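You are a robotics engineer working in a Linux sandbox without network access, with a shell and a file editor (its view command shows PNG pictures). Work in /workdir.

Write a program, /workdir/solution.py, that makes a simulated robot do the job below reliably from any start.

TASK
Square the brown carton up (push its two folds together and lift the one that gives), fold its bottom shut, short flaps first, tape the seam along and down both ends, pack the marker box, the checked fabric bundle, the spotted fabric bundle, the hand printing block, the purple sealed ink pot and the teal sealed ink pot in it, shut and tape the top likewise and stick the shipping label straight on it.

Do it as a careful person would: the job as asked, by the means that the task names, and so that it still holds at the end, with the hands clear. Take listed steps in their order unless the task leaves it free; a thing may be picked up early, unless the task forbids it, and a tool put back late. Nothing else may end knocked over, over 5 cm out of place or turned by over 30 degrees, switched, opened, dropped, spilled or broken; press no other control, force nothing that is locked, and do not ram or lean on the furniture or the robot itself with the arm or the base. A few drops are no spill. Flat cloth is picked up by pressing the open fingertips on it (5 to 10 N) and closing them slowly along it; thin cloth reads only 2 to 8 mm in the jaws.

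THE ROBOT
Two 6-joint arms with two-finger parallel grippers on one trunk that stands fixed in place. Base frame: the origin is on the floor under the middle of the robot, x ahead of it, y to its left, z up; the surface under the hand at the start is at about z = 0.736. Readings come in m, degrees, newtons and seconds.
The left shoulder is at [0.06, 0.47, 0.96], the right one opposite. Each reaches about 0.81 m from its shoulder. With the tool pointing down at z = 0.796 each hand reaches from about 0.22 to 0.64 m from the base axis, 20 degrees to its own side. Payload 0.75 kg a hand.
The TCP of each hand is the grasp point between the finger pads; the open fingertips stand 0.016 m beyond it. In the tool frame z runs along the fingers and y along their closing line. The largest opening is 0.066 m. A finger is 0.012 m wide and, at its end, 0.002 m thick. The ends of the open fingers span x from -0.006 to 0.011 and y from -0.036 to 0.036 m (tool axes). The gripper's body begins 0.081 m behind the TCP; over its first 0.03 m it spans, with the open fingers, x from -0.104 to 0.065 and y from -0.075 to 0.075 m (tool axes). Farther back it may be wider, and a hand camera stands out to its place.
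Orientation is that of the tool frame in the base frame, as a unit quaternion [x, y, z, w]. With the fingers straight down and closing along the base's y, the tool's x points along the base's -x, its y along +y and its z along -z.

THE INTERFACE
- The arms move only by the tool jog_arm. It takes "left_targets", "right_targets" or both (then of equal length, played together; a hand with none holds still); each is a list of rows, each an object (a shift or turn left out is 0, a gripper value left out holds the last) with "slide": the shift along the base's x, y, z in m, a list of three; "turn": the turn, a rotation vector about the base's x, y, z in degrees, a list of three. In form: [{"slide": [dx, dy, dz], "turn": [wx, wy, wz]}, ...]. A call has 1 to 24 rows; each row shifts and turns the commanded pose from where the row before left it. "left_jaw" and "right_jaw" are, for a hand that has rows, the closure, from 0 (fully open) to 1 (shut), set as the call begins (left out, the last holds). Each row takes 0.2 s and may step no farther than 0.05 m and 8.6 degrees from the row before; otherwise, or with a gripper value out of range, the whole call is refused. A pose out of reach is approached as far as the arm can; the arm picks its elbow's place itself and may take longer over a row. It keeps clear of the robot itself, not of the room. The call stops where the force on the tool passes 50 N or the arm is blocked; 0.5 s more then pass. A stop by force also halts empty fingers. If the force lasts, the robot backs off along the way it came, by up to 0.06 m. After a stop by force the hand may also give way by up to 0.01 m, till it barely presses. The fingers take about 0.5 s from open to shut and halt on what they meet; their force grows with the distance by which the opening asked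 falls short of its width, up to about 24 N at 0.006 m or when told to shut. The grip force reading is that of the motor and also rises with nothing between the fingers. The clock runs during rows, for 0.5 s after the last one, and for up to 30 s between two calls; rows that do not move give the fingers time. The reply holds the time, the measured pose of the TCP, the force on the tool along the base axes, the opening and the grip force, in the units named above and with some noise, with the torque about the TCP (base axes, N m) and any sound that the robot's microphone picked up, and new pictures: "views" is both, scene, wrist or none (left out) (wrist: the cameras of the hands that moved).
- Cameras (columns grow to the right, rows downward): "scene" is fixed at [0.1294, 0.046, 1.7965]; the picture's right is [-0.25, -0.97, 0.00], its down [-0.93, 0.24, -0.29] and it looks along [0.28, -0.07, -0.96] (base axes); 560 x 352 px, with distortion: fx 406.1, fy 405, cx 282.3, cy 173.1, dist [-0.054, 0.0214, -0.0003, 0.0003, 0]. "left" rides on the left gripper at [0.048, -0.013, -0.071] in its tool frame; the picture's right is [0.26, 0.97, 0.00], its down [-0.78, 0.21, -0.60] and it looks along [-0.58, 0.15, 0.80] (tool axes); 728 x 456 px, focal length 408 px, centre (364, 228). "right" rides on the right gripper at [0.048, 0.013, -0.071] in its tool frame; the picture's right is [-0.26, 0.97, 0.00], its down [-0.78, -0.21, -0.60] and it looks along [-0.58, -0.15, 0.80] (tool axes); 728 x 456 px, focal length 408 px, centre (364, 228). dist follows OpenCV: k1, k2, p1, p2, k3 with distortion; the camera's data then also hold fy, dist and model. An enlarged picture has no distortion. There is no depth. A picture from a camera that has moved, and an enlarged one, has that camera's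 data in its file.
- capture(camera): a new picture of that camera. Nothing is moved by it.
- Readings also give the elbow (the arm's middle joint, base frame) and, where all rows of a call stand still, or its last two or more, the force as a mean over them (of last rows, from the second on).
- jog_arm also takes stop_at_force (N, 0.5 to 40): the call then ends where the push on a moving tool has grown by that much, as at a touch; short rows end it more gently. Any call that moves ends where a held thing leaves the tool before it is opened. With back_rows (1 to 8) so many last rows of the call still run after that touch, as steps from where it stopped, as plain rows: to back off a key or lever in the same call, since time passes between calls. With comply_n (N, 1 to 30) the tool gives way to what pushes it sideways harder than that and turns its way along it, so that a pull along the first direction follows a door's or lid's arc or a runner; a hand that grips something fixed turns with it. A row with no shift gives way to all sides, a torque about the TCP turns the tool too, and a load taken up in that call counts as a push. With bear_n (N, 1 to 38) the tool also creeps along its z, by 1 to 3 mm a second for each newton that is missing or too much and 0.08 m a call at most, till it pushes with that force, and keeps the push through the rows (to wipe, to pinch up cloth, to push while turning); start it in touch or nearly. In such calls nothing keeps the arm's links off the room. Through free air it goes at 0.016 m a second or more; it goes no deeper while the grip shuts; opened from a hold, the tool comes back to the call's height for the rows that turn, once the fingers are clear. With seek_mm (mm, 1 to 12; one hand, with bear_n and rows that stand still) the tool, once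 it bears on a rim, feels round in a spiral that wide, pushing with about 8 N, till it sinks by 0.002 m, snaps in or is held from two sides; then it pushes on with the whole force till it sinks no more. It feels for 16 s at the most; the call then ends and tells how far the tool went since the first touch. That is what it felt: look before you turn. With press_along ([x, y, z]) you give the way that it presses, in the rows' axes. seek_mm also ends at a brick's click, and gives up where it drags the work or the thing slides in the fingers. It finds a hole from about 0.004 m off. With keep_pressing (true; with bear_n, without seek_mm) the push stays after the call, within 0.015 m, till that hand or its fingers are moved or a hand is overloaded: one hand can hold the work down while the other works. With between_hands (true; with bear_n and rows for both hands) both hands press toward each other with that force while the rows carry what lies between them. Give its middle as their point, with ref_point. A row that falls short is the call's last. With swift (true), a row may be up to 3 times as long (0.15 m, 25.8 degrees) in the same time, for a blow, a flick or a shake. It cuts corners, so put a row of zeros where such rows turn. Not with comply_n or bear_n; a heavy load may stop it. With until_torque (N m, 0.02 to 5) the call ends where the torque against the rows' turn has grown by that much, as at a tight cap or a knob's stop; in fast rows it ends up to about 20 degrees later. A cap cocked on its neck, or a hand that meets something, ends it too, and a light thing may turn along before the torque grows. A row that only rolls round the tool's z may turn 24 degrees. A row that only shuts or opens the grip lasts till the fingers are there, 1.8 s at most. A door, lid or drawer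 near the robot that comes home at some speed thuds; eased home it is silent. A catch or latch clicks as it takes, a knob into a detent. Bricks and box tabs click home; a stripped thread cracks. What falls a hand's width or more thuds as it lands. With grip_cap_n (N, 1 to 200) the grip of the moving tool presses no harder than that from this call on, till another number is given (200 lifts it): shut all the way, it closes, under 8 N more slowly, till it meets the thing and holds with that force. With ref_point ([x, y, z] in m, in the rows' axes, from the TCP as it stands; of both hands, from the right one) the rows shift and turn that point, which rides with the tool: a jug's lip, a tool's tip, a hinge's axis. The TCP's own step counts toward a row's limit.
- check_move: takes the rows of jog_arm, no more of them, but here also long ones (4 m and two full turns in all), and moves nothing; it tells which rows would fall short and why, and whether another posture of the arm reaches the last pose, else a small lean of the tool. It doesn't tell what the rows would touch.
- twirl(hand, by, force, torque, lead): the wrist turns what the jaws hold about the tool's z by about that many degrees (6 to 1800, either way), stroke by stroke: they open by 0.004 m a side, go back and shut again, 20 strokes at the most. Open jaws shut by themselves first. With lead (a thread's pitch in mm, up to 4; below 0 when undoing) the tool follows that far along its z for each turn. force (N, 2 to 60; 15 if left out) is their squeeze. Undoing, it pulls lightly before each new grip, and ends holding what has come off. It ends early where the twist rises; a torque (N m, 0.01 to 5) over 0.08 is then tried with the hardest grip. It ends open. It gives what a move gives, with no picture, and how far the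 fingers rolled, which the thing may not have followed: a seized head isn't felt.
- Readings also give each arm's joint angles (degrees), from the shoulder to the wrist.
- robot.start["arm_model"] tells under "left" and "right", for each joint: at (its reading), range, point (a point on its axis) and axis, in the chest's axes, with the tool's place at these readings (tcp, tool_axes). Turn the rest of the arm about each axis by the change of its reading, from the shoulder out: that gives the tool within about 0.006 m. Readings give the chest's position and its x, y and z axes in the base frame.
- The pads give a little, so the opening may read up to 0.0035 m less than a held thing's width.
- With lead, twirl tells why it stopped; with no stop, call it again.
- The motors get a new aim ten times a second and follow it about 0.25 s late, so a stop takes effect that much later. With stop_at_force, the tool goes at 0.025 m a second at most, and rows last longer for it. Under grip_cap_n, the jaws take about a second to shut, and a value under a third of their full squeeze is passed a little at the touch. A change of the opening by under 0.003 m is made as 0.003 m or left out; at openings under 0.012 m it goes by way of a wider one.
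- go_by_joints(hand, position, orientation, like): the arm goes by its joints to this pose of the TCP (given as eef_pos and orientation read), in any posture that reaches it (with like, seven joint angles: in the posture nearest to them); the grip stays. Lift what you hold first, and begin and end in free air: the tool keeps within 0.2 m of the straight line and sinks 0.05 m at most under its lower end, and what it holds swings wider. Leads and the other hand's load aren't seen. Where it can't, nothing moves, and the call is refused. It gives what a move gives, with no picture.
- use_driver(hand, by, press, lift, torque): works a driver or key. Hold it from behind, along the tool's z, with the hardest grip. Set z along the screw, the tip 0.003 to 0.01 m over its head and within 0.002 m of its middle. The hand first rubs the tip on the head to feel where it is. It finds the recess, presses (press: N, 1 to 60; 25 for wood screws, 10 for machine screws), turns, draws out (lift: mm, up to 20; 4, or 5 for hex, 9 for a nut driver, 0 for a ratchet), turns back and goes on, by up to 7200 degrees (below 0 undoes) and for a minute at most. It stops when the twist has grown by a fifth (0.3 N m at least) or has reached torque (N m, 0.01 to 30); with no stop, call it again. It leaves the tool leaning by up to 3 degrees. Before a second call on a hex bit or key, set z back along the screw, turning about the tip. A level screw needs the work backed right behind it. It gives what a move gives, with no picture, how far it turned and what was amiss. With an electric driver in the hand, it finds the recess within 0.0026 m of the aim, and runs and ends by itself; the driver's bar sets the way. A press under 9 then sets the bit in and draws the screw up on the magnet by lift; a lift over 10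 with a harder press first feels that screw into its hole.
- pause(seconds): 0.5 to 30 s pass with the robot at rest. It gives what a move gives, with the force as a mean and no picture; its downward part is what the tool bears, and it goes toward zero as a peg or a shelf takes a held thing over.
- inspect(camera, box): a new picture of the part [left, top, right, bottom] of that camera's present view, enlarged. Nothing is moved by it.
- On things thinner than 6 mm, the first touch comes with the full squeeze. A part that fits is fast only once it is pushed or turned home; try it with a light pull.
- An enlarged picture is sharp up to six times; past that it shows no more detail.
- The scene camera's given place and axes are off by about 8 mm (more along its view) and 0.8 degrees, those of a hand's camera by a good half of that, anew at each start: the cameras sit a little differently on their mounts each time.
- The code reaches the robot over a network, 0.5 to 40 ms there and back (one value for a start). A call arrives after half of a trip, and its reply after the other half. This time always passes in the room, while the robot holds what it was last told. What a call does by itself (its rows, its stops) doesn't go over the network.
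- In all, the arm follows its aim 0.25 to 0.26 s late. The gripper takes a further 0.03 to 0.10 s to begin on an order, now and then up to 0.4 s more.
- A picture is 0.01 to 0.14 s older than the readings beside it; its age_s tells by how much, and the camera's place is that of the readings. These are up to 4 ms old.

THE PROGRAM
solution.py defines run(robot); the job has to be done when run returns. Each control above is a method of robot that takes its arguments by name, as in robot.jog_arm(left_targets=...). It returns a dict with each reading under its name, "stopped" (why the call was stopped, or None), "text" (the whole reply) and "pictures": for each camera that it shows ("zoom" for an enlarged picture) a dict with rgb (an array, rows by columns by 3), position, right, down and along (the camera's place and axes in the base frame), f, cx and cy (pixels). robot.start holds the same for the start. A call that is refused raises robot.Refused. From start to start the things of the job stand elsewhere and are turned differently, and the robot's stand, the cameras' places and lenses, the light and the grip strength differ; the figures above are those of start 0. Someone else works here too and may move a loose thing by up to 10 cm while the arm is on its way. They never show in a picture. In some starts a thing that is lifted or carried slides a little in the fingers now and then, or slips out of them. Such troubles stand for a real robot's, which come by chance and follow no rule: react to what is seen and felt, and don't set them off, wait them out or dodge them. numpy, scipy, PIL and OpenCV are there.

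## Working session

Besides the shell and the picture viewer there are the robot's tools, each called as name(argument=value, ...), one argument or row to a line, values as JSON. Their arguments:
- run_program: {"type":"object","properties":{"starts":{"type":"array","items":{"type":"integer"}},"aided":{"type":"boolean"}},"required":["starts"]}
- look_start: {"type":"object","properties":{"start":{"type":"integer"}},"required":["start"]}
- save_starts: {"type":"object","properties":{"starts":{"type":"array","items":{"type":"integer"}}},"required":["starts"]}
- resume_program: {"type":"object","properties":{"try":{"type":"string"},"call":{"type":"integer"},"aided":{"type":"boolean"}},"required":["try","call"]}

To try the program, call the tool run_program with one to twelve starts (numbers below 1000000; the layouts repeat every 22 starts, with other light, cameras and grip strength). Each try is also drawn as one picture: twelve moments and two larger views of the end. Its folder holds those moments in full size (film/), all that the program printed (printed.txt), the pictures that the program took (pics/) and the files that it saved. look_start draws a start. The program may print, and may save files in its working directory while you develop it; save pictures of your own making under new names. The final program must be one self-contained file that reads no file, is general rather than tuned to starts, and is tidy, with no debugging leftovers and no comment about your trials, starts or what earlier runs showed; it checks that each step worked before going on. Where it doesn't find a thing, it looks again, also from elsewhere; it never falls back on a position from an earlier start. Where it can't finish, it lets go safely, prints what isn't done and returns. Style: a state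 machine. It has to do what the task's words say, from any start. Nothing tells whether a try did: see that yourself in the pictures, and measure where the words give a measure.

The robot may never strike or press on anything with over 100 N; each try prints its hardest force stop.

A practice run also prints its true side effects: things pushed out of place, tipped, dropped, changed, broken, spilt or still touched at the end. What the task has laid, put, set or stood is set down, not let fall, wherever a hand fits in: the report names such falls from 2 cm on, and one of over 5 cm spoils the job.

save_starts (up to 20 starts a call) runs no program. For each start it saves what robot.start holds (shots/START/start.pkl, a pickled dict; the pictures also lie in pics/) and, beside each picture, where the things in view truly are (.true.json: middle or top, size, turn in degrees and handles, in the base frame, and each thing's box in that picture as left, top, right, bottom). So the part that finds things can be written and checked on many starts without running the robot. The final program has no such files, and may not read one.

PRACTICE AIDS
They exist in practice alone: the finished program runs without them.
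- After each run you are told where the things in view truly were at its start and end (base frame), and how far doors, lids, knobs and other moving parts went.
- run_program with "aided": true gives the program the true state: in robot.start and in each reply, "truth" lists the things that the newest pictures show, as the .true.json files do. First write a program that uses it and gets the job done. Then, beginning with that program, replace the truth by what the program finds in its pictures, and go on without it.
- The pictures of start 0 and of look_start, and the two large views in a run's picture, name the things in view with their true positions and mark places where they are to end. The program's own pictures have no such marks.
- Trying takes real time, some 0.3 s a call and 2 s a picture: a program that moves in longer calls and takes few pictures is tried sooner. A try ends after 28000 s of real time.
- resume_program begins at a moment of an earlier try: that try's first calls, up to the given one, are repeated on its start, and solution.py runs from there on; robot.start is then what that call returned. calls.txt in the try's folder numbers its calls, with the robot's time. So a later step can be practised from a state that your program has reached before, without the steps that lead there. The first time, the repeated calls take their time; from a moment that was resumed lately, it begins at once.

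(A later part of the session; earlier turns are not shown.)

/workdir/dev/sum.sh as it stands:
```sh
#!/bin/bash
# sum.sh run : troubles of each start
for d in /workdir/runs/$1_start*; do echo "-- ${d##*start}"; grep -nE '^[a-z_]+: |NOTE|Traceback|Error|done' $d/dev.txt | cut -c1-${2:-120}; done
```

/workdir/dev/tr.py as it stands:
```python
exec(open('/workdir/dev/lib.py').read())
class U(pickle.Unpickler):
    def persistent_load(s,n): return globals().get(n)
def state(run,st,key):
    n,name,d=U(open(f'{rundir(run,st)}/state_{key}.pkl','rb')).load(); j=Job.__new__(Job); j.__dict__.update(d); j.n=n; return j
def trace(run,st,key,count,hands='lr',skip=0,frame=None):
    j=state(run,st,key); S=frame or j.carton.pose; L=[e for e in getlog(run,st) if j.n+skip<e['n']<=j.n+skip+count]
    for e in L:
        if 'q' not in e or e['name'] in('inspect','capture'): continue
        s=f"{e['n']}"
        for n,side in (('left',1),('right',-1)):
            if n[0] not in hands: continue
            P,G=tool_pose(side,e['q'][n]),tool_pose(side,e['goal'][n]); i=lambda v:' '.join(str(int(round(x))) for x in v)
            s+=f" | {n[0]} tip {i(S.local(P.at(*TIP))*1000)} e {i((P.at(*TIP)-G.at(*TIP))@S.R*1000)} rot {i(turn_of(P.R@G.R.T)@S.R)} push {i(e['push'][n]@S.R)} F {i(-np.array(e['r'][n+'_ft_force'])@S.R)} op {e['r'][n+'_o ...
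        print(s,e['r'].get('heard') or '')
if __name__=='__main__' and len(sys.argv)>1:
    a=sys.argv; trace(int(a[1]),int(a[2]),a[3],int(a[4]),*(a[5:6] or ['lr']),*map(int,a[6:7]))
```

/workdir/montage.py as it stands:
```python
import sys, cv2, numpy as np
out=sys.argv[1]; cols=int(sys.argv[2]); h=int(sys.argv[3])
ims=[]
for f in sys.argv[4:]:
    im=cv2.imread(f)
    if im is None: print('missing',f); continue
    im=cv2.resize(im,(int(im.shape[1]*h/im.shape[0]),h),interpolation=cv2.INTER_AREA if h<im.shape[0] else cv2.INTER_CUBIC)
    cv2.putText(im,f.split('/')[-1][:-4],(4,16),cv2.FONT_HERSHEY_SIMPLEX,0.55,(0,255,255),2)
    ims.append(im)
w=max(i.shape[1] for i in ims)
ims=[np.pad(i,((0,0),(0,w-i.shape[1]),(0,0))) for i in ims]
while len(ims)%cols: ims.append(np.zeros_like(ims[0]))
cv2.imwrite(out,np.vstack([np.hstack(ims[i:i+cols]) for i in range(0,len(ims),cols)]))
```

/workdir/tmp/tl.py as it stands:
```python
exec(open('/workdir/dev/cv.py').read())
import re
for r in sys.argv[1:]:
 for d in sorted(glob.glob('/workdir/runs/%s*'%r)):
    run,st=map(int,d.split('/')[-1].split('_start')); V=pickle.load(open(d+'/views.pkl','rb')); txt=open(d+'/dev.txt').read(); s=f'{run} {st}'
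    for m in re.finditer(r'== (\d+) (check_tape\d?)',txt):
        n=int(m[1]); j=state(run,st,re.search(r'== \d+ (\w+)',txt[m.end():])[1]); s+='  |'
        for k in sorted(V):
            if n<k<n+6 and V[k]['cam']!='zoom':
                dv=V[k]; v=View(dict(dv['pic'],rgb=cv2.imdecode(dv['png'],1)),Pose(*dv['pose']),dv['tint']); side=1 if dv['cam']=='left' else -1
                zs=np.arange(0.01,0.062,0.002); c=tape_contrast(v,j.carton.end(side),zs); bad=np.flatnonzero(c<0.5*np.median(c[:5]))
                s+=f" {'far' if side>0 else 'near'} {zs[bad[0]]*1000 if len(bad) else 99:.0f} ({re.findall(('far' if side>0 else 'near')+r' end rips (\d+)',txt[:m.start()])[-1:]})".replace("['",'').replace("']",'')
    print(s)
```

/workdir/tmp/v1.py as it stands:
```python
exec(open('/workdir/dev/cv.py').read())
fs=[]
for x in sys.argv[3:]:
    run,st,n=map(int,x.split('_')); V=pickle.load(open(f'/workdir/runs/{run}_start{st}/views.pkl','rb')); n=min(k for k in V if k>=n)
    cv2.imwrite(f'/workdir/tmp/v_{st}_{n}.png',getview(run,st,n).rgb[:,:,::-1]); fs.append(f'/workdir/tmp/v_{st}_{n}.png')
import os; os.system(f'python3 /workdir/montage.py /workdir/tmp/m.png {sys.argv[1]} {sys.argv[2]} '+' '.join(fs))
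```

run_program(
  starts=[58,1037,59,60,61,62,63,64,65,66,67,68],
  aided=true,
)

```text
start 58: the program ran to its end; ended at 1284 s after 840 calls; force stops 1, the hardest at 50 N; side effects: none; picture: runs/152_start58/film.png
truly, at the start (base frame, m): marker box middle [0.598, 0.288, 0.74], turned -90.0 degrees; brown carton inside top [0.35, 0.047, 0.819], turned -79.0 degrees; checked fabric bundle middle [0.323, 0.401, 0.746], turned -91.0 degrees; spotted fabric bundle middle [0.456, 0.374, 0.746], turned -105.0 degrees; hand printing block middle [0.506, 0.279, 0.752], turned -73.0 degrees; sealed ink pot middle [0.312, 0.257, 0.751], turned -92.0 degrees; sealed ink pot middle [0.402, 0.264, 0.751], turned -65.0 degrees; shipping label middle [0.498, -0.502, 0.805], turned -89.0 degrees; brown carton back bottom flap middle [0.334, -0.129, 0.742], turned to 0.0 degrees (shut 90.0, open 0.0); brown carton back wall middle [0.426, -0.112, 0.742], turned to 178.0 degrees (shut 90.0, open 0.0); brown carton front bottom flap middle [0.302, 0.038, 0.732], turned to 0.0 degrees (shut 90.0, open 0.0); brown carton left bottom flap middle [0.299, 0.073, 0.739], turned to 0.0 degrees (shut 90.0, open 0.0); brown carton left wall middle [0.387, 0.09, 0.739], turned to 2.0 degrees (shut 90.0, open 0.0); brown carton back top flap middle [0.518, -0.094, 0.742], turned to 0.0 degrees (shut 90.0, open 0.0); brown carton front top flap middle [0.486, 0.073, 0.732], turned to 0.0 degrees (shut 90.0, open 0.0); brown carton left top flap middle [0.476, 0.107, 0.739], turned to 0.0 degrees (shut 90.0, open 0.0)
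truly, at the end (base frame, m): brown carton middle [0.45, 0.041, 0.782], turned -33.0 degrees; shipping label middle [0.374, -0.068, 0.835], turned -124.0 degrees; label feeder middle [0.524, -0.501, 0.768], turned -89.0 degrees
truly, parts that move: brown carton back bottom flap turns from 90 (shut) to 0 (open) degrees: 0 at the start, -8.5 to 90.3 on the way, 90 at the end; brown carton back wall turns from 90 (shut) to 0 (open) degrees: 178 at the start, 45 to 178 on the way, 91.4 at the end; brown carton front bottom flap turns from 90 (shut) to 0 (open) degrees: 0 at the start, -2.6 to 90.3 on the way, 90 at the end; brown carton left bottom flap turns from 90 (shut) to 0 (open) degrees: 0 at the start, 0 to 90.6 on the way, 89.7 at the end; brown carton left wall turns from 90 (shut) to 0 (open) degrees: 2 at the start, 2 to 135 on the way, 88.6 at the end; brown carton back top flap turns from 90 (shut) to 0 (open) degrees: 0 at the start, -1.5 to 90.3 on the way, 90.2 at the end; brown carton front top flap turns from 90 (shut) to 0 (open) degrees: 0 at the start, -9.9 to 90.3 on the way, 90.1 at the end; brown carton left top flap turns from 90 (shut) to 0 (open) degrees: 0 at the start, -1.1 to 90.6 on the way, 89.9 at the end

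start 1037: the program ran to its end; ended at 1248 s after 855 calls; force stops 0; side effects: none; picture: runs/152_start1037/film.png
truly, at the start (base frame, m): brown carton middle [0.456, 0.062, 0.742], turned -102.0 degrees; marker box middle [0.657, 0.293, 0.751], turned -104.0 degrees; brown carton inside top [0.412, 0.071, 0.829], turned -102.0 degrees; checked fabric bundle middle [0.325, 0.412, 0.757], turned -70.0 degrees; spotted fabric bundle middle [0.51, 0.44, 0.757], turned -100.0 degrees; hand printing block middle [0.497, 0.31, 0.762], turned -96.0 degrees; sealed ink pot middle [0.335, 0.31, 0.761], turned -51.0 degrees; sealed ink pot middle [0.427, 0.311, 0.761], turned -79.0 degrees; shipping label middle [0.462, -0.485, 0.816], turned -81.0 degrees; brown carton left bottom flap middle [0.375, 0.115, 0.749], turned to 0.0 degrees (shut 90.0, open 0.0); brown carton back bottom flap middle [0.33, -0.085, 0.752], turned to 0.0 degrees (shut 90.0, open 0.0); brown carton left wall middle [0.463, 0.097, 0.749], turned to 2.0 degrees (shut 90.0, open 0.0); brown carton front bottom flap middle [0.364, 0.081, 0.742], turned to 0.0 degrees (shut 90.0, open 0.0); brown carton back wall middle [0.421, -0.104, 0.752], turned to 178.0 degrees (shut 90.0, open 0.0); brown carton left top flap middle [0.551, 0.078, 0.749], turned to 0.0 degrees (shut 90.0, open 0.0); brown carton front top flap middle [0.548, 0.043, 0.742], turned to 0.0 degrees (shut 90.0, open 0.0)
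truly, at the end (base frame, m): brown carton middle [0.464, 0.029, 0.793], turned -38.0 degrees; shipping label middle [0.391, -0.082, 0.846], turned -128.0 degrees; label feeder middle [0.488, -0.481, 0.778], turned -81.0 degrees
truly, parts that move: brown carton left bottom flap turns from 90 (shut) to 0 (open) degrees: 0 at the start, 0 to 95.3 on the way, 89.7 at the end; brown carton back bottom flap turns from 90 (shut) to 0 (open) degrees: 0 at the start, -9.4 to 90.3 on the way, 90 at the end; brown carton left wall turns from 90 (shut) to 0 (open) degrees: 2 at the start, 2 to 135 on the way, 89.5 at the end; brown carton front bottom flap turns from 90 (shut) to 0 (open) degrees: 0 at the start, -2.4 to 90.3 on the way, 90 at the end; brown carton back wall turns from 90 (shut) to 0 (open) degrees: 178 at the start, 45 to 178 on the way, 90.5 at the end; brown carton left top flap turns from 90 (shut) to 0 (open) degrees: 0 at the start, -1.2 to 94.7 on the way, 89.9 at the end; brown carton front top flap turns from 90 (shut) to 0 (open) degrees: 0 at the start, -14.8 to 90.3 on the way, 90.1 at the end; brown carton back top flap turns from 90 (shut) to 0 (open) degrees: 0 at the start, -0.8 to 90.3 on the way, 90.2 at the end

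start 59: the program ran to its end; ended at 1437 s after 950 calls; force stops 0; side effects: none; picture: runs/152_start59/film.png
truly, at the start (base frame, m): brown carton middle [0.468, 0.003, 0.737], turned -96.0 degrees; marker box middle [0.664, 0.209, 0.745], turned -100.0 degrees; brown carton inside top [0.423, 0.007, 0.823], turned -96.0 degrees; checked fabric bundle middle [0.417, 0.299, 0.751], turned -91.0 degrees; spotted fabric bundle middle [0.561, 0.285, 0.751], turned -91.0 degrees; hand printing block middle [0.561, 0.184, 0.756], turned -88.0 degrees; sealed ink pot middle [0.382, 0.202, 0.755], turned -76.0 degrees; sealed ink pot middle [0.472, 0.193, 0.755], turned -76.0 degrees; shipping label middle [0.41, -0.534, 0.81], turned -96.0 degrees; brown carton back bottom flap middle [0.358, -0.157, 0.747], turned to 0.0 degrees (shut 90.0, open 0.0); brown carton front bottom flap middle [0.374, 0.012, 0.737], turned to 0.0 degrees (shut 90.0, open 0.0); brown carton left bottom flap middle [0.382, 0.046, 0.744], turned to 0.0 degrees (shut 90.0, open 0.0); brown carton back wall middle [0.451, -0.166, 0.747], turned to 178.0 degrees (shut 90.0, open 0.0); brown carton left wall middle [0.471, 0.038, 0.744], turned to 2.0 degrees (shut 90.0, open 0.0); brown carton back top flap middle [0.545, -0.176, 0.747], turned to 0.0 degrees (shut 90.0, open 0.0); brown carton front top flap middle [0.561, -0.007, 0.737], turned to 0.0 degrees (shut 90.0, open 0.0)
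truly, at the end (base frame, m): brown carton middle [0.461, 0.036, 0.787], turned -36.0 degrees; shipping label middle [0.392, -0.072, 0.84], turned -126.0 degrees; label feeder middle [0.436, -0.537, 0.772], turned -96.0 degrees; red tape gun middle [0.46, -0.383, 0.764], turned 3.0 degrees
truly, parts that move: brown carton back bottom flap turns from 90 (shut) to 0 (open) degrees: 0 at the start, -8.6 to 90.3 on the way, 90 at the end; brown carton front bottom flap turns from 90 (shut) to 0 (open) degrees: 0 at the start, -2.3 to 90.3 on the way, 90 at the end; brown carton left bottom flap turns from 90 (shut) to 0 (open) degrees: 0 at the start, -0.1 to 93.5 on the way, 89.7 at the end; brown carton back wall turns from 90 (shut) to 0 (open) degrees: 178 at the start, 45 to 178 on the way, 91.2 at the end; brown carton left wall turns from 90 (shut) to 0 (open) degrees: 2 at the start, 2 to 135 on the way, 88.8 at the end; brown carton back top flap turns from 90 (shut) to 0 (open) degrees: 0 at the start, -1 to 90.3 on the way, 90.2 at the end; brown carton front top flap turns from 90 (shut) to 0 (open) degrees: 0 at the start, -10.6 to 90.3 on the way, 90.1 at the end; brown carton right wall turns from 90 (shut) to 0 (open) degrees: 2 at the start, 2 to 135 on the way, 88.8 at the end

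start 60: the program ran to its end; ended at 1169 s after 780 calls; force stops 0; side effects: none; picture: runs/152_start60/film.png
truly, at the start (base frame, m): brown carton middle [0.451, 0.044, 0.735], turned -92.0 degrees; marker box middle [0.633, 0.264, 0.743], turned -96.0 degrees; brown carton inside top [0.407, 0.046, 0.821], turned -92.0 degrees; checked fabric bundle middle [0.381, 0.337, 0.749], turned -87.0 degrees; spotted fabric bundle middle [0.526, 0.332, 0.749], turned -87.0 degrees; hand printing block middle [0.532, 0.232, 0.754], turned -84.0 degrees; sealed ink pot middle [0.352, 0.238, 0.753], turned -72.0 degrees; sealed ink pot middle [0.442, 0.235, 0.753], turned -72.0 degrees; shipping label middle [0.429, -0.495, 0.808], turned -92.0 degrees; brown carton back bottom flap middle [0.352, -0.122, 0.744], turned to 0.0 degrees (shut 90.0, open 0.0); brown carton front bottom flap middle [0.358, 0.047, 0.735], turned to 0.0 degrees (shut 90.0, open 0.0); brown carton back wall middle [0.446, -0.125, 0.744], turned to 178.0 degrees (shut 90.0, open 0.0); brown carton left bottom flap middle [0.363, 0.082, 0.741], turned to 0.0 degrees (shut 90.0, open 0.0); brown carton left wall middle [0.452, 0.08, 0.741], turned to 2.0 degrees (shut 90.0, open 0.0); brown carton back top flap middle [0.54, -0.128, 0.744], turned to 0.0 degrees (shut 90.0, open 0.0); brown carton left top flap middle [0.542, 0.077, 0.741], turned to 0.0 degrees (shut 90.0, open 0.0)
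truly, at the end (base frame, m): brown carton middle [0.461, 0.036, 0.785], turned -38.0 degrees; shipping label middle [0.392, -0.076, 0.838], turned -127.0 degrees; label feeder middle [0.455, -0.496, 0.77], turned -92.0 degrees
truly, parts that move: brown carton back bottom flap turns from 90 (shut) to 0 (open) degrees: 0 at the start, -9.8 to 90.3 on the way, 90 at the end; brown carton front bottom flap turns from 90 (shut) to 0 (open) degrees: 0 at the start, -2.1 to 90.3 on the way, 90 at the end; brown carton back wall turns from 90 (shut) to 0 (open) degrees: 178 at the start, 45 to 178 on the way, 90.6 at the end; brown carton left bottom flap turns from 90 (shut) to 0 (open) degrees: 0 at the start, -0.3 to 92.1 on the way, 89.7 at the end; brown carton left wall turns from 90 (shut) to 0 (open) degrees: 2 at the start, 2 to 135 on the way, 89.4 at the end; brown carton back top flap turns from 90 (shut) to 0 (open) degrees: 0 at the start, -0.7 to 90.3 on the way, 90.2 at the end; brown carton left top flap turns from 90 (shut) to 0 (open) degrees: 0 at the start, -1.2 to 91.8 on the way, 89.9 at the end; brown carton front top flap turns from 90 (shut) to 0 (open) degrees: 0 at the start, -13.6 to 90.3 on the way, 90.2 at the end

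start 61: the program ran to its end; ended at 1273 s after 859 calls; force stops 0; side effects: none; picture: runs/152_start61/film.png
truly, at the start (base frame, m): brown carton middle [0.421, -0.04, 0.736], turned -84.0 degrees; marker box middle [0.666, 0.229, 0.744], turned -85.0 degrees; brown carton inside top [0.377, -0.045, 0.823], turned -84.0 degrees; checked fabric bundle middle [0.398, 0.3, 0.75], turned -62.0 degrees; spotted fabric bundle middle [0.549, 0.275, 0.75], turned -67.0 degrees; hand printing block middle [0.58, 0.154, 0.756], turned -113.0 degrees; sealed ink pot middle [0.391, 0.181, 0.755], turned -66.0 degrees; sealed ink pot middle [0.472, 0.196, 0.755], turned -102.0 degrees; shipping label middle [0.41, -0.586, 0.809], turned -67.0 degrees; brown carton front bottom flap middle [0.328, -0.051, 0.736], turned to 0.0 degrees (shut 90.0, open 0.0); brown carton left bottom flap middle [0.328, -0.015, 0.743], turned to 0.0 degrees (shut 90.0, open 0.0); brown carton back bottom flap middle [0.347, -0.22, 0.746], turned to 0.0 degrees (shut 90.0, open 0.0); brown carton left wall middle [0.418, -0.005, 0.743], turned to 2.0 degrees (shut 90.0, open 0.0); brown carton back wall middle [0.44, -0.209, 0.746], turned to 178.0 degrees (shut 90.0, open 0.0); brown carton left top flap middle [0.507, 0.005, 0.743], turned to 0.0 degrees (shut 90.0, open 0.0); brown carton front top flap middle [0.515, -0.03, 0.736], turned to 0.0 degrees (shut 90.0, open 0.0)
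truly, at the end (base frame, m): brown carton middle [0.464, 0.029, 0.786], turned -39.0 degrees; shipping label middle [0.415, -0.102, 0.839], turned -128.0 degrees; label feeder middle [0.434, -0.576, 0.772], turned -67.0 degrees; red tape gun middle [0.478, -0.398, 0.763], turned -10.0 degrees
truly, parts that move: brown carton front bottom flap turns from 90 (shut) to 0 (open) degrees: 0 at the start, -2.2 to 90.3 on the way, 90 at the end; brown carton left bottom flap turns from 90 (shut) to 0 (open) degrees: 0 at the start, 0 to 91 on the way, 89.7 at the end; brown carton back bottom flap turns from 90 (shut) to 0 (open) degrees: 0 at the start, -9.6 to 90.3 on the way, 90 at the end; brown carton left wall turns from 90 (shut) to 0 (open) degrees: 2 at the start, 2 to 135 on the way, 89.2 at the end; brown carton back wall turns from 90 (shut) to 0 (open) degrees: 178 at the start, 45 to 178 on the way, 90.8 at the end; brown carton left top flap turns from 90 (shut) to 0 (open) degrees: 0 at the start, -1.2 to 90 on the way, 89.9 at the end; brown carton front top flap turns from 90 (shut) to 0 (open) degrees: 0 at the start, -10.1 to 90.3 on the way, 90.2 at the end; brown carton back top flap turns from 90 (shut) to 0 (open) degrees: 0 at the start, -1.2 to 90.3 on the way, 90.2 at the end

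start 62: the program ran to its end; ended at 1243 s after 847 calls; force stops 0; side effects: none; picture: runs/152_start62/film.png
truly, at the start (base frame, m): brown carton middle [0.445, 0.008, 0.736], turned -95.0 degrees; marker box middle [0.64, 0.216, 0.744], turned -99.0 degrees; brown carton inside top [0.401, 0.012, 0.822], turned -95.0 degrees; checked fabric bundle middle [0.392, 0.304, 0.75], turned -90.0 degrees; spotted fabric bundle middle [0.536, 0.291, 0.75], turned -90.0 degrees; hand printing block middle [0.537, 0.191, 0.755], turned -87.0 degrees; sealed ink pot middle [0.358, 0.207, 0.754], turned -75.0 degrees; sealed ink pot middle [0.448, 0.199, 0.754], turned -75.0 degrees; shipping label middle [0.39, -0.529, 0.809], turned -95.0 degrees; brown carton back bottom flap middle [0.336, -0.152, 0.745], turned to 0.0 degrees (shut 90.0, open 0.0); brown carton front bottom flap middle [0.352, 0.017, 0.736], turned to 0.0 degrees (shut 90.0, open 0.0); brown carton left bottom flap middle [0.359, 0.052, 0.742], turned to 0.0 degrees (shut 90.0, open 0.0); brown carton back wall middle [0.429, -0.161, 0.745], turned to 178.0 degrees (shut 90.0, open 0.0); brown carton left wall middle [0.448, 0.043, 0.742], turned to 2.0 degrees (shut 90.0, open 0.0); brown carton back top flap middle [0.523, -0.169, 0.745], turned to 0.0 degrees (shut 90.0, open 0.0); brown carton front top flap middle [0.539, 0.0, 0.736], turned to 0.0 degrees (shut 90.0, open 0.0)
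truly, at the end (base frame, m): brown carton middle [0.465, 0.03, 0.786], turned -40.0 degrees; shipping label middle [0.398, -0.087, 0.839], turned -131.0 degrees; label feeder middle [0.416, -0.531, 0.771], turned -95.0 degrees; red tape gun middle [0.444, -0.381, 0.763], turned -2.0 degrees
truly, parts that move: brown carton back bottom flap turns from 90 (shut) to 0 (open) degrees: 0 at the start, -10.7 to 90.3 on the way, 90 at the end; brown carton front bottom flap turns from 90 (shut) to 0 (open) degrees: 0 at the start, -1.2 to 90.3 on the way, 90 at the end; brown carton left bottom flap turns from 90 (shut) to 0 (open) degrees: 0 at the start, 0 to 91.8 on the way, 89.7 at the end; brown carton back wall turns from 90 (shut) to 0 (open) degrees: 178 at the start, 45 to 178 on the way, 90.5 at the end; brown carton left wall turns from 90 (shut) to 0 (open) degrees: 2 at the start, 2 to 135 on the way, 89.5 at the end; brown carton back top flap turns from 90 (shut) to 0 (open) degrees: 0 at the start, -1.2 to 90.3 on the way, 90.2 at the end; brown carton front top flap turns from 90 (shut) to 0 (open) degrees: 0 at the start, -12.5 to 90.3 on the way, 90.2 at the end; brown carton right wall turns from 90 (shut) to 0 (open) degrees: 2 at the start, 2 to 135 on the way, 89.5 at the end

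start 63: the program ran to its end; ended at 1165 s after 779 calls; force stops 0; side effects: none; picture: runs/152_start63/film.png
truly, at the start (base frame, m): brown carton middle [0.453, 0.072, 0.745], turned -89.0 degrees; marker box middle [0.623, 0.3, 0.753], turned -93.0 degrees; brown carton inside top [0.408, 0.071, 0.832], turned -89.0 degrees; checked fabric bundle middle [0.367, 0.36, 0.759], turned -84.0 degrees; spotted fabric bundle middle [0.512, 0.363, 0.759], turned -84.0 degrees; hand printing block middle [0.524, 0.263, 0.765], turned -81.0 degrees; sealed ink pot middle [0.344, 0.26, 0.764], turned -69.0 degrees; sealed ink pot middle [0.434, 0.262, 0.764], turned -69.0 degrees; shipping label middle [0.459, -0.468, 0.818], turned -89.0 degrees; brown carton back bottom flap middle [0.362, -0.1, 0.755], turned to 0.0 degrees (shut 90.0, open 0.0); brown carton back wall middle [0.456, -0.098, 0.755], turned to 178.0 degrees (shut 90.0, open 0.0); brown carton front bottom flap middle [0.359, 0.07, 0.745], turned to 0.0 degrees (shut 90.0, open 0.0); brown carton left bottom flap middle [0.362, 0.105, 0.752], turned to 0.0 degrees (shut 90.0, open 0.0); brown carton left wall middle [0.452, 0.107, 0.752], turned to 2.0 degrees (shut 90.0, open 0.0); brown carton back top flap middle [0.55, -0.096, 0.755], turned to 0.0 degrees (shut 90.0, open 0.0); brown carton front top flap middle [0.547, 0.074, 0.745], turned to 0.0 degrees (shut 90.0, open 0.0)
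truly, at the end (base frame, m): brown carton middle [0.463, 0.039, 0.796], turned -38.0 degrees; shipping label middle [0.396, -0.075, 0.848], turned -127.0 degrees; label feeder middle [0.485, -0.467, 0.781], turned -89.0 degrees
truly, parts that move: brown carton back bottom flap turns from 90 (shut) to 0 (open) degrees: 0 at the start, -9.9 to 90.3 on the way, 90 at the end; brown carton back wall turns from 90 (shut) to 0 (open) degrees: 178 at the start, 45 to 178 on the way, 91.1 at the end; brown carton front bottom flap turns from 90 (shut) to 0 (open) degrees: 0 at the start, -2.3 to 90.3 on the way, 90 at the end; brown carton left bottom flap turns from 90 (shut) to 0 (open) degrees: 0 at the start, 0 to 93.2 on the way, 89.7 at the end; brown carton left wall turns from 90 (shut) to 0 (open) degrees: 2 at the start, 2 to 135 on the way, 88.9 at the end; brown carton back top flap turns from 90 (shut) to 0 (open) degrees: 0 at the start, -1.1 to 90.3 on the way, 90.2 at the end; brown carton front top flap turns from 90 (shut) to 0 (open) degrees: 0 at the start, -13.9 to 90.3 on the way, 90.2 at the end; brown carton right bottom flap turns from 90 (shut) to 0 (open) degrees: -0 at the start, -1.1 to 90 on the way, 89.7 at the end

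start 64: the program ran to its end; ended at 1198 s after 808 calls; force stops 0; side effects: none; picture: runs/152_start64/film.png
truly, at the start (base frame, m): brown carton middle [0.464, 0.014, 0.743], turned -95.0 degrees; marker box middle [0.657, 0.224, 0.751], turned -99.0 degrees; brown carton inside top [0.42, 0.017, 0.83], turned -95.0 degrees; checked fabric bundle middle [0.408, 0.309, 0.757], turned -90.0 degrees; spotted fabric bundle middle [0.552, 0.298, 0.757], turned -90.0 degrees; hand printing block middle [0.554, 0.197, 0.763], turned -87.0 degrees; sealed ink pot middle [0.375, 0.212, 0.762], turned -75.0 degrees; sealed ink pot middle [0.465, 0.204, 0.762], turned -75.0 degrees; shipping label middle [0.416, -0.524, 0.817], turned -95.0 degrees; brown carton back bottom flap middle [0.357, -0.148, 0.753], turned to 0.0 degrees (shut 90.0, open 0.0); brown carton back wall middle [0.451, -0.156, 0.753], turned to 178.0 degrees (shut 90.0, open 0.0); brown carton front bottom flap middle [0.371, 0.021, 0.743], turned to 0.0 degrees (shut 90.0, open 0.0); brown carton left bottom flap middle [0.378, 0.056, 0.75], turned to 0.0 degrees (shut 90.0, open 0.0); brown carton left wall middle [0.467, 0.049, 0.75], turned to 2.0 degrees (shut 90.0, open 0.0); brown carton back top flap middle [0.544, -0.163, 0.753], turned to 0.0 degrees (shut 90.0, open 0.0); brown carton front top flap middle [0.558, 0.006, 0.743], turned to 0.0 degrees (shut 90.0, open 0.0)
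truly, at the end (base frame, m): brown carton middle [0.463, 0.036, 0.794], turned -37.0 degrees; shipping label middle [0.397, -0.08, 0.847], turned -125.0 degrees; label feeder middle [0.442, -0.526, 0.779], turned -95.0 degrees; red tape gun middle [0.471, -0.375, 0.77], turned -3.0 degrees
truly, parts that move: brown carton back bottom flap turns from 90 (shut) to 0 (open) degrees: 0 at the start, -8.7 to 90.3 on the way, 90 at the end; brown carton back wall turns from 90 (shut) to 0 (open) degrees: 178 at the start, 45 to 178 on the way, 90.6 at the end; brown carton front bottom flap turns from 90 (shut) to 0 (open) degrees: 0 at the start, -2.3 to 90.3 on the way, 90 at the end; brown carton left bottom flap turns from 90 (shut) to 0 (open) degrees: 0 at the start, 0 to 95.9 on the way, 89.7 at the end; brown carton left wall turns from 90 (shut) to 0 (open) degrees: 2 at the start, 2 to 135 on the way, 89.4 at the end; brown carton back top flap turns from 90 (shut) to 0 (open) degrees: 0 at the start, -1.9 to 90.3 on the way, 90.2 at the end; brown carton front top flap turns from 90 (shut) to 0 (open) degrees: 0 at the start, -9.4 to 90.3 on the way, 90.1 at the end; brown carton right top flap turns from 90 (shut) to 0 (open) degrees: -0 at the start, -0 to 90 on the way, 89.9 at the end

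start 65: the program ran to its end; ended at 1213 s after 814 calls; force stops 0; side effects: none; picture: runs/152_start65/film.png
truly, at the start (base frame, m): brown carton middle [0.445, 0.079, 0.737], turned -88.0 degrees; marker box middle [0.613, 0.309, 0.745], turned -92.0 degrees; brown carton inside top [0.4, 0.078, 0.824], turned -88.0 degrees; checked fabric bundle middle [0.356, 0.367, 0.751], turned -83.0 degrees; spotted fabric bundle middle [0.501, 0.371, 0.751], turned -83.0 degrees; hand printing block middle [0.514, 0.271, 0.757], turned -80.0 degrees; sealed ink pot middle [0.334, 0.266, 0.756], turned -68.0 degrees; sealed ink pot middle [0.424, 0.269, 0.756], turned -68.0 degrees; shipping label middle [0.455, -0.461, 0.81], turned -88.0 degrees; brown carton back bottom flap middle [0.356, -0.093, 0.747], turned to 0.0 degrees (shut 90.0, open 0.0); tissue paper pack middle [0.551, 0.567, 0.75], turned -86.0 degrees; brown carton front bottom flap middle [0.351, 0.077, 0.737], turned to 0.0 degrees (shut 90.0, open 0.0); brown carton back wall middle [0.449, -0.091, 0.747], turned to 178.0 degrees (shut 90.0, open 0.0); brown carton left bottom flap middle [0.354, 0.112, 0.744], turned to 0.0 degrees (shut 90.0, open 0.0); brown carton left wall middle [0.444, 0.114, 0.744], turned to 2.0 degrees (shut 90.0, open 0.0); brown carton back top flap middle [0.543, -0.088, 0.747], turned to 0.0 degrees (shut 90.0, open 0.0)
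truly, at the end (base frame, m): brown carton middle [0.464, 0.035, 0.788], turned -38.0 degrees; shipping label middle [0.395, -0.08, 0.84], turned -127.0 degrees; label feeder middle [0.481, -0.46, 0.773], turned -88.0 degrees
truly, parts that move: brown carton back bottom flap turns from 90 (shut) to 0 (open) degrees: 0 at the start, -12.1 to 90.3 on the way, 90 at the end; brown carton front bottom flap turns from 90 (shut) to 0 (open) degrees: 0 at the start, -0.8 to 90.3 on the way, 90 at the end; brown carton back wall turns from 90 (shut) to 0 (open) degrees: 178 at the start, 45 to 178 on the way, 90.6 at the end; brown carton left bottom flap turns from 90 (shut) to 0 (open) degrees: 0 at the start, 0 to 95.8 on the way, 89.7 at the end; brown carton left wall turns from 90 (shut) to 0 (open) degrees: 2 at the start, 2 to 135 on the way, 89.4 at the end; brown carton back top flap turns from 90 (shut) to 0 (open) degrees: 0 at the start, -0.7 to 90.3 on the way, 90.2 at the end; brown carton front top flap turns from 90 (shut) to 0 (open) degrees: 0 at the start, -12.6 to 90.3 on the way, 90.1 at the end; brown carton left top flap turns from 90 (shut) to 0 (open) degrees: 0 at the start, -1.3 to 95.4 on the way, 89.9 at the end

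start 66: the program ran to its end; ended at 1399 s after 952 calls; force stops 0; side effects: none; picture: runs/152_start66/film.png
truly, at the start (base frame, m): brown carton middle [0.433, 0.046, 0.738], turned -90.0 degrees; marker box middle [0.609, 0.271, 0.746], turned -94.0 degrees; brown carton inside top [0.388, 0.047, 0.824], turned -90.0 degrees; checked fabric bundle middle [0.354, 0.337, 0.752], turned -85.0 degrees; spotted fabric bundle middle [0.499, 0.336, 0.752], turned -85.0 degrees; hand printing block middle [0.509, 0.236, 0.757], turned -82.0 degrees; sealed ink pot middle [0.329, 0.237, 0.756], turned -70.0 degrees; sealed ink pot middle [0.419, 0.237, 0.756], turned -70.0 degrees; shipping label middle [0.425, -0.494, 0.811], turned -90.0 degrees; brown carton front bottom flap middle [0.339, 0.047, 0.738], turned to 0.0 degrees (shut 90.0, open 0.0); brown carton back bottom flap middle [0.338, -0.123, 0.747], turned to 0.0 degrees (shut 90.0, open 0.0); brown carton left bottom flap middle [0.343, 0.082, 0.744], turned to 0.0 degrees (shut 90.0, open 0.0); brown carton back wall middle [0.432, -0.123, 0.747], turned to 178.0 degrees (shut 90.0, open 0.0); brown carton left wall middle [0.433, 0.082, 0.744], turned to 2.0 degrees (shut 90.0, open 0.0); brown carton left top flap middle [0.523, 0.081, 0.744], turned to 0.0 degrees (shut 90.0, open 0.0); brown carton front top flap middle [0.527, 0.046, 0.738], turned to 0.0 degrees (shut 90.0, open 0.0)
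truly, at the end (base frame, m): brown carton middle [0.452, 0.033, 0.788], turned -37.0 degrees; shipping label middle [0.39, -0.081, 0.841], turned -126.0 degrees; label feeder middle [0.451, -0.494, 0.773], turned -90.0 degrees
truly, parts that move: brown carton front bottom flap turns from 90 (shut) to 0 (open) degrees: 0 at the start, -1.4 to 90.3 on the way, 90 at the end; brown carton back bottom flap turns from 90 (shut) to 0 (open) degrees: 0 at the start, -8.9 to 90.3 on the way, 90 at the end; brown carton left bottom flap turns from 90 (shut) to 0 (open) degrees: 0 at the start, 0 to 93.1 on the way, 89.7 at the end; brown carton back wall turns from 90 (shut) to 0 (open) degrees: 178 at the start, 45 to 178 on the way, 91.1 at the end; brown carton left wall turns from 90 (shut) to 0 (open) degrees: 2 at the start, 2 to 135 on the way, 88.9 at the end; brown carton left top flap turns from 90 (shut) to 0 (open) degrees: 0 at the start, -1.2 to 91.6 on the way, 89.9 at the end; brown carton front top flap turns from 90 (shut) to 0 (open) degrees: 0 at the start, -10 to 90.3 on the way, 90.1 at the end; brown carton back top flap turns from 90 (shut) to 0 (open) degrees: 0 at the start, -0.9 to 90.3 on the way, 90.2 at the end

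start 67: the program ran to its end; ended at 1271 s after 861 calls; force stops 0; side effects: none; picture: runs/152_start67/film.png
truly, at the start (base frame, m): brown carton middle [0.454, 0.067, 0.736], turned -85.0 degrees; marker box middle [0.611, 0.305, 0.744], turned -89.0 degrees; brown carton inside top [0.41, 0.064, 0.822], turned -85.0 degrees; checked fabric bundle middle [0.352, 0.35, 0.75], turned -80.0 degrees; spotted fabric bundle middle [0.496, 0.361, 0.75], turned -80.0 degrees; hand printing block middle [0.514, 0.262, 0.755], turned -77.0 degrees; sealed ink pot middle [0.335, 0.248, 0.754], turned -65.0 degrees; sealed ink pot middle [0.425, 0.255, 0.754], turned -65.0 degrees; shipping label middle [0.492, -0.472, 0.809], turned -85.0 degrees; brown carton front bottom flap middle [0.361, 0.06, 0.736], turned to 0.0 degrees (shut 90.0, open 0.0); brown carton back bottom flap middle [0.374, -0.11, 0.745], turned to 0.0 degrees (shut 90.0, open 0.0); brown carton left bottom flap middle [0.362, 0.095, 0.743], turned to 0.0 degrees (shut 90.0, open 0.0); brown carton back wall middle [0.468, -0.102, 0.745], turned to 178.0 degrees (shut 90.0, open 0.0); brown carton left wall middle [0.452, 0.102, 0.743], turned to 2.0 degrees (shut 90.0, open 0.0); brown carton front top flap middle [0.548, 0.075, 0.736], turned to 0.0 degrees (shut 90.0, open 0.0); brown carton left top flap middle [0.541, 0.109, 0.743], turned to 0.0 degrees (shut 90.0, open 0.0)
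truly, at the end (base frame, m): brown carton middle [0.469, 0.037, 0.786], turned -38.0 degrees; shipping label middle [0.396, -0.074, 0.839], turned -127.0 degrees; label feeder middle [0.518, -0.47, 0.771], turned -86.0 degrees
truly, parts that move: brown carton front bottom flap turns from 90 (shut) to 0 (open) degrees: 0 at the start, -1.2 to 90.3 on the way, 90 at the end; brown carton back bottom flap turns from 90 (shut) to 0 (open) degrees: 0 at the start, -8.2 to 90.3 on the way, 90 at the end; brown carton left bottom flap turns from 90 (shut) to 0 (open) degrees: 0 at the start, 0 to 93.6 on the way, 89.7 at the end; brown carton back wall turns from 90 (shut) to 0 (open) degrees: 178 at the start, 45 to 178 on the way, 90.7 at the end; brown carton left wall turns from 90 (shut) to 0 (open) degrees: 2 at the start, 2 to 135 on the way, 89.3 at the end; brown carton front top flap turns from 90 (shut) to 0 (open) degrees: 0 at the start, -8 to 90.3 on the way, 90.1 at the end; brown carton left top flap turns from 90 (shut) to 0 (open) degrees: 0 at the start, -1.2 to 94.9 on the way, 89.9 at the end; brown carton right bottom flap turns from 90 (shut) to 0 (open) degrees: -0 at the start, -1.1 to 90.7 on the way, 89.7 at the end

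start 68: the program ran to its end; ended at 1217 s after 812 calls; force stops 0; side effects: none; picture: runs/152_start68/film.png
truly, at the start (base frame, m): brown carton middle [0.464, 0.062, 0.736], turned -87.0 degrees; marker box middle [0.626, 0.296, 0.744], turned -91.0 degrees; brown carton inside top [0.419, 0.059, 0.823], turned -87.0 degrees; checked fabric bundle middle [0.368, 0.347, 0.75], turned -82.0 degrees; spotted fabric bundle middle [0.513, 0.355, 0.75], turned -82.0 degrees; hand printing block middle [0.528, 0.256, 0.756], turned -79.0 degrees; sealed ink pot middle [0.349, 0.246, 0.755], turned -67.0 degrees; sealed ink pot middle [0.438, 0.251, 0.755], turned -67.0 degrees; shipping label middle [0.488, -0.478, 0.809], turned -87.0 degrees; brown carton back bottom flap middle [0.379, -0.113, 0.746], turned to 0.0 degrees (shut 90.0, open 0.0); brown carton front bottom flap middle [0.37, 0.057, 0.736], turned to 0.0 degrees (shut 90.0, open 0.0); brown carton left bottom flap middle [0.372, 0.092, 0.743], turned to 0.0 degrees (shut 90.0, open 0.0); brown carton back wall middle [0.473, -0.108, 0.746], turned to 178.0 degrees (shut 90.0, open 0.0); brown carton left wall middle [0.462, 0.097, 0.743], turned to 2.0 degrees (shut 90.0, open 0.0); brown carton back top flap middle [0.567, -0.103, 0.746], turned to 0.0 degrees (shut 90.0, open 0.0); brown carton front top flap middle [0.557, 0.067, 0.736], turned to 0.0 degrees (shut 90.0, open 0.0)
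truly, at the end (base frame, m): brown carton middle [0.454, 0.031, 0.787], turned -38.0 degrees; shipping label middle [0.391, -0.08, 0.839], turned -127.0 degrees; label feeder middle [0.514, -0.476, 0.772], turned -87.0 degrees
truly, parts that move: brown carton back bottom flap turns from 90 (shut) to 0 (open) degrees: 0 at the start, -9.6 to 90.3 on the way, 90 at the end; brown carton front bottom flap turns from 90 (shut) to 0 (open) degrees: 0 at the start, -0.7 to 90.3 on the way, 90 at the end; brown carton left bottom flap turns from 90 (shut) to 0 (open) degrees: 0 at the start, 0 to 93.9 on the way, 89.7 at the end; brown carton back wall turns from 90 (shut) to 0 (open) degrees: 178 at the start, 45 to 178 on the way, 91.2 at the end; brown carton left wall turns from 90 (shut) to 0 (open) degrees: 2 at the start, 2 to 135 on the way, 88.8 at the end; brown carton back top flap turns from 90 (shut) to 0 (open) degrees: 0 at the start, -1 to 90.3 on the way, 90.2 at the end; brown carton front top flap turns from 90 (shut) to 0 (open) degrees: 0 at the start, -13.9 to 90.3 on the way, 90.2 at the end; brown carton right bottom flap turns from 90 (shut) to 0 (open) degrees: -0 at the start, -1.4 to 90.9 on the way, 89.7 at the end
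```

```bash
cd /workdir; dev/sum.sh 152 160; python3 tmp/tl.py 152 2>&1 | tail -30
```

```text
-- 1037
71:draw_good_near: the marker box has been moved
172:   854 done [-7.  0. -0.] 0 0 [-1. -0.] op 0.0099 e [-2. -1.  0.]
174:All done.
-- 58
44:283 NOTE heard: thud
45:put_gun_back: stopped in row 13 (right hand): the held thing left the tool; the commanded pose is now the measured one
51:tidy_gun: stopped in row 3 (right hand): the force on the tool passed its limit at 50 N (the readings are from after the stop); the commanded pose is now the
169:   839 done [-13.  -1.  -2.] 0 0 [-2. -2.] op 0.0101 e [ 0. -2.  1.]
171:All done.
-- 59
153:check_tape: the tape does not go down both ends
160:check_tape: the tape does not go down both ends
198:   949 done [-0.  3. -2.] -1 0 [-2. -2.] op 0.0099 e [-1.  1. -0.]
200:All done.
-- 60
159:   779 done [-4.  1. -2.] 1 0 [-3. -2.] op 0.01 e [-1. -1.  0.]
161:All done.
-- 61
9:square_up: the folds do not give
171:   858 done [-6.  0.  1.] 1 0 [1. 1.] op 0.0099 e [-1. -1.  0.]
173:All done.
-- 62
72:take_good: the marker box is not in the hand
172:   846 done [ 0. -2. -0.] -2 0 [-1. -0.] op 0.0099 e [-0.  0.  4.]
174:All done.
-- 63
159:   778 done [-6.  6. -0.] 1 0 [-0.  1.] op 0.0101 e [ 1.  1. -1.]
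161:All done.
-- 64
164:   807 done [4. 3. 1.] 1 0 [-0.  1.] op 0.0101 e [-1. -1.  1.]
166:All done.
-- 65
67:take_good: the marker box is not in the hand
167:   813 done [ 0. -0. -4.] 0 0 [-4. -3.] op 0.0099 e [-2. -2.  1.]
169:All done.
-- 66
9:square_up: the folds do not give
16:square_up: the folds do not give
42:fold_back: the carton has strayed from its place
96:take_good: the marker box has been moved
196:   951 done [-7.  5. -1.] 1 0 [-2. -1.] op 0.0099 e [-0. -2.  2.]
198:All done.
-- 67
33:take_gun: stopped in row 6 (right hand): the held thing left the tool; the commanded pose is now the measured one
153:745 NOTE heard: thud
154:put_gun_back: stopped in row 7 (right hand): the held thing left the tool; the commanded pose is now the measured one
176:   860 done [ 1. -1.  0.] 1 0 [-1.  0.] op 0.01 e [-1.  1.  0.]
178:All done.
-- 68
75:take_good: the checked fabric bundle has been moved
167:   811 done [-5. -0. -3.] 1 0 [-3. -2.] op 0.01 e [-0. -0. -0.]
169:All done.
152 1037  | far 99 (2) near 58 (3)  | far 99 (2) near 99 (3)
152 58  | far 58 (3) near 60 (3)  | far 99 (3) near 99 (4)
152 59  | far 60 (2) near 99 (3)  | far 99 (3) near 24 (2)  | far 99 (3) near 24 (2)  | far 99 (2) near 99 (5)
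152 60  | far 60 (2) near 99 (2)  | far 99 (2) near 99 (3)
152 61  | far 58 (3) near 99 (3)  | far 99 (3) near 99 (3)
152 62  | far 58 (2) near 99 (2)  | far 99 (3) near 99 (3)
152 63  | far 60 (3) near 60 (3)  | far 99 (2) near 99 (2)
152 64  | far 60 (2) near 99 (2)  | far 99 (2) near 46 (3)
152 65  | far 60 (3) near 60 (3)  | far 99 (3) near 99 (3)
152 66  | far 60 (2) near 99 (3)  | far 99 (3) near 99 (2)
152 67  | far 60 (2) near 99 (2)  | far 42 (2) near 99 (3)
152 68  | far 60 (3) near 60 (3)  | far 99 (2) near 99 (3)
```

```bash
cd /workdir; grep -n -A32 "== [0-9]* put_gun_back t" runs/152_start58/dev.txt | cut -c1-170; for s in 62 65; do grep -B6 -A8 "not in the hand" runs/152_start$s/dev.txt | cut -c1-170; done
```

```text
42:== 278 put_gun_back t=415 k=0.62
43-283 STOPPED stopped in row 13 (right hand): the held thing left the tool; the commanded pose is now the measured
44-283 NOTE heard: thud
45-put_gun_back: stopped in row 13 (right hand): the held thing left the tool; the commanded pose is now the measured one
46-== 283 review_flaps t=430 k=0.62
47-== 294 tidy_gun t=456 k=0.62
48-    tape g scene [-8. -6.] -2 hand [ -8. -11.] -1 sh 0.50
49-331 STOPPED stopped in row 3 (right hand): the force on the tool passed its limit at 50 N (the readings are from
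50-   red 0.04
51-tidy_gun: stopped in row 3 (right hand): the force on the tool passed its limit at 50 N (the readings are from after the stop); the commanded pose is now the measured 
52-== 331 review_flaps1 t=500 k=0.62
53-== 340 check_tape t=522 k=0.62
54-      card 0.98 hid 0.00 table 0.017   341  seen [ 0.409 -0.039] 55 th 90/None err [ 7. -4. -0.] -1.3 t90 
55-      contrast 0.11 0.24
56-      contrast 0.74 0.77
57-      contrast 0.12 0.14
58-== 347 turn_straight t=538 k=0.62
59-      card 0.98 hid 0.00 table 0.017   348  seen [ 0.409 -0.039] 55 th 90/None err [ 7. -4. -0.] -1.2 t90 
60-      site off 26 47
61-    cc [ 0.3 -0.   0.2]
62-      card 0.97 hid 0.00 table 0.021   363  seen [ 0.383 -0.052] 15 th 90/None err [ 6. -4. -0.] -1.0 t90 
63-== 363 lay_over t=563 k=0.62
64-    cc [-0.2 -0.3  0.4]
65-== 382 see_which_way_up t=601 k=0.62
66-      contrast 0.01 0.02
67-      card 0.94 hid 0.00 table 0.022   385  seen [ 0.473 -0.05 ] 1 th 90/None err [ 4. -4.  1.] -1.1 t180 
68-== 385 stand_up1 t=601 k=0.62
69-    cc [-0.2  0.2  0.2]
70-      card 0.90 hid 0.11 table 0.009   400  seen [ 0.385 -0.002] 3 th 90/88 err [ 9. -5.  1.] 0.4 t90 ft-3
71-== 400 let_go t=626 k=0.62
72-       
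73-== 404 take_good t=635 k=0.62
74-      card 0.97 hid 0.00 table 0.017   405  seen [ 0.384 -0.003] 4 th 90/None err [ 8. -6.  3.] -0.5 t90 
== 367 draw_good_near t=547 k=0.66
    marker scene [-3. -2.] 0 hand [-5. -2.] 2 sh 0.63
== 388 take_good1 t=579 k=0.66
      card 0.98 hid 0.00 table 0.012   389  seen [ 0.387 -0.004] 2 th 90/None err [2. 1. 1.] 0.7 t90 
      site off 5 -0
    marker scene [ 3. -2.] 0 hand [ 6. -2.] 2 sh 0.63
take_good: the marker box is not in the hand
== 402 review_good t=597 k=0.66
      card 0.98 hid 0.00 table 0.012   411  seen [ 0.387 -0.004] 2 th 90/None err [2. 1. 1.] 0.7 t90 
      site off 5 -0
== 411 take_good2 t=611 k=0.66
      card 0.98 hid 0.00 table 0.012   412  seen [ 0.387 -0.004] 2 th 90/None err [2. 1. 1.] 0.7 t90 
      site off 5 -0
    marker scene [ 3. -1.] 0 hand [ 4. -2.] 1 sh 0.64
== 426 stow_good t=628 k=0.66
== 359 let_go t=538 k=0.67
       
== 363 take_good t=546 k=0.67
      card 0.98 hid 0.00 table 0.016   364  seen [ 0.386 -0.001] 2 th 90/None err [ 2. -4.  4.] 0.1 t90 
      site off 1 0
    marker scene [3. 3.] 0 hand [2. 3.] 0 sh 0.67
take_good: the marker box is not in the hand
== 377 review_good t=564 k=0.67
      card 0.98 hid 0.00 table 0.014   386  seen [ 0.386 -0.   ] 2 th 90/None err [ 2. -3.  4.] -0.1 t90 
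      site off 1 -0
== 386 take_good1 t=579 k=0.67
      card 0.98 hid 0.00 table 0.015   387  seen [ 0.386 -0.   ] 2 th 90/None err [ 2. -3.  4.] -0.1 t90 
      site off 1 -0
    marker scene [3. 3.] -1 hand [3. 3.] -1 sh 0.67
== 398 stow_good t=594 k=0.67
```

```bash
cd /workdir; python3 dev/tr.py 152 65 take_good 14 l 6; python3 dev/tr.py 152 62 take_good1 14 l 8; python3 dev/tr.py 152 58 tidy_gun 8 r 30; python3 tmp/v1.py 3 400 152_58_295 152_58_329 152_58_384
```

```text
370 | l tip 236 299 47 e -4 -1 -3 rot 0 1 0 push 0 0 0 F -22 3 6 op 65.0 
371 | l tip 242 300 52 e 2 0 3 rot 0 0 0 push 0 0 0 F 17 -2 -3 op 65.0 
373 | l tip 243 302 35 e 3 2 3 rot 0 0 0 push 0 0 0 F -1 0 -4 op 65.0 
374 | l tip 241 302 19 e 1 2 0 rot 0 0 0 push 0 0 0 F 8 -2 -4 op 65.0 
375 | l tip 243 301 7 e 3 1 2 rot 0 -1 0 push 0 0 0 F 16 -3 -5 op 65.0 
376 | l tip 240 299 4 e 0 -1 -1 rot 0 0 0 push 0 0 0 F -8 0 -4 op 64.6 
377 | l tip 240 298 4 e 1 -2 -1 rot -1 0 0 push 0 0 0 F -11 1 -3 op 54.0 
378 | l tip 239 298 4 e 0 -2 -1 rot 0 0 0 push 0 0 0 F 9 -1 -4 op 44.5 
379 | l tip 239 298 4 e 0 -2 -1 rot 0 0 0 push 0 0 0 F 3 -2 -4 op 44.5 
380 | l tip 239 298 4 e -1 -2 -1 rot 0 0 0 push 0 0 0 F 6 -1 2 op 44.5 
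381 | l tip 239 298 4 e -1 -1 -1 rot 0 0 0 push 0 0 0 F -4 0 0 op 60.4 
382 | l tip 241 326 69 e 0 1 -1 rot 0 0 0 push 0 0 0 F -4 1 7 op 60.4 
383 | l tip 170 334 328 e 0 1 4 rot 0 -1 0 push 0 0 0 F -15 3 -2 op 60.4 
398 | l tip 260 220 33 e 1 0 1 rot 0 0 0 push 0 0 0 F 11 -5 -4 op 63.7 
399 | l tip 263 219 22 e 4 -1 4 rot 0 0 0 push 0 0 0 F 3 0 -4 op 63.7 
400 | l tip 264 219 9 e 4 -1 4 rot 0 -1 0 push 0 0 0 F 0 0 -4 op 63.7 
401 | l tip 260 221 3 e 0 1 -2 rot 0 0 0 push 0 0 0 F -6 2 -5 op 63.7 
402 | l tip 260 221 2 e 0 1 -2 rot 0 0 0 push 0 0 0 F -9 3 -8 op 61.0 
403 | l tip 260 221 2 e 1 1 -2 rot 0 0 0 push 0 0 0 F -3 1 -4 op 61.0 
404 | l tip 260 221 2 e 1 1 -2 rot 0 0 0 push 0 0 0 F -3 1 -4 op 61.0 
405 | l tip 261 223 3 e 1 3 -2 rot 0 0 0 push 0 0 0 F -12 5 5 op 48.2 
406 | l tip 258 220 3 e -1 0 -2 rot 0 0 0 push 0 0 0 F -7 3 2 op 63.8 
407 | l tip 240 237 68 e -1 -2 -1 rot 0 0 0 push 0 0 0 F -14 6 5 op 63.8 
408 | l tip 213 248 325 e 0 -1 1 rot 0 0 0 push 0 0 0 F -4 1 5 op 63.8 
409 | l tip -130 526 352 e 3 0 2 rot 0 0 0 push 0 0 0 F -6 0 -4 op 63.8 
410 | l tip -134 526 349 e -1 0 0 rot 0 0 0 push 0 0 0 F -6 -1 -4 op 63.8 
325 | r tip -25 -315 259 e 1 1 2 rot 0 0 0 push 0 0 0 F 10 -4 -1 op 44.6 
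326 | r tip -62 -297 77 e 11 -1 22 rot -2 -1 2 push 0 0 0 F 4 -3 -18 op 44.6 
327 | r tip -62 -297 76 e 10 0 20 rot -2 -1 2 push 0 0 0 F 6 -6 -30 op 44.6 
328 | r tip -63 -293 67 e 10 3 12 rot 1 -4 -2 push 0 0 0 F 2 -3 -32 op 45.7 
329 | r tip -64 -294 68 e 9 2 12 rot 1 -3 -2 push 0 0 0 F 0 -3 -34 op 46.1 
331 | r tip -62 -292 53 e 11 4 26 rot -1 -1 1 push 0 0 0 F 0 1 0 op 42.5 
332 | r tip -62 -292 53 e 0 0 0 rot 0 0 0 push 0 0 0 F 0 1 -1 op 42.5 
```

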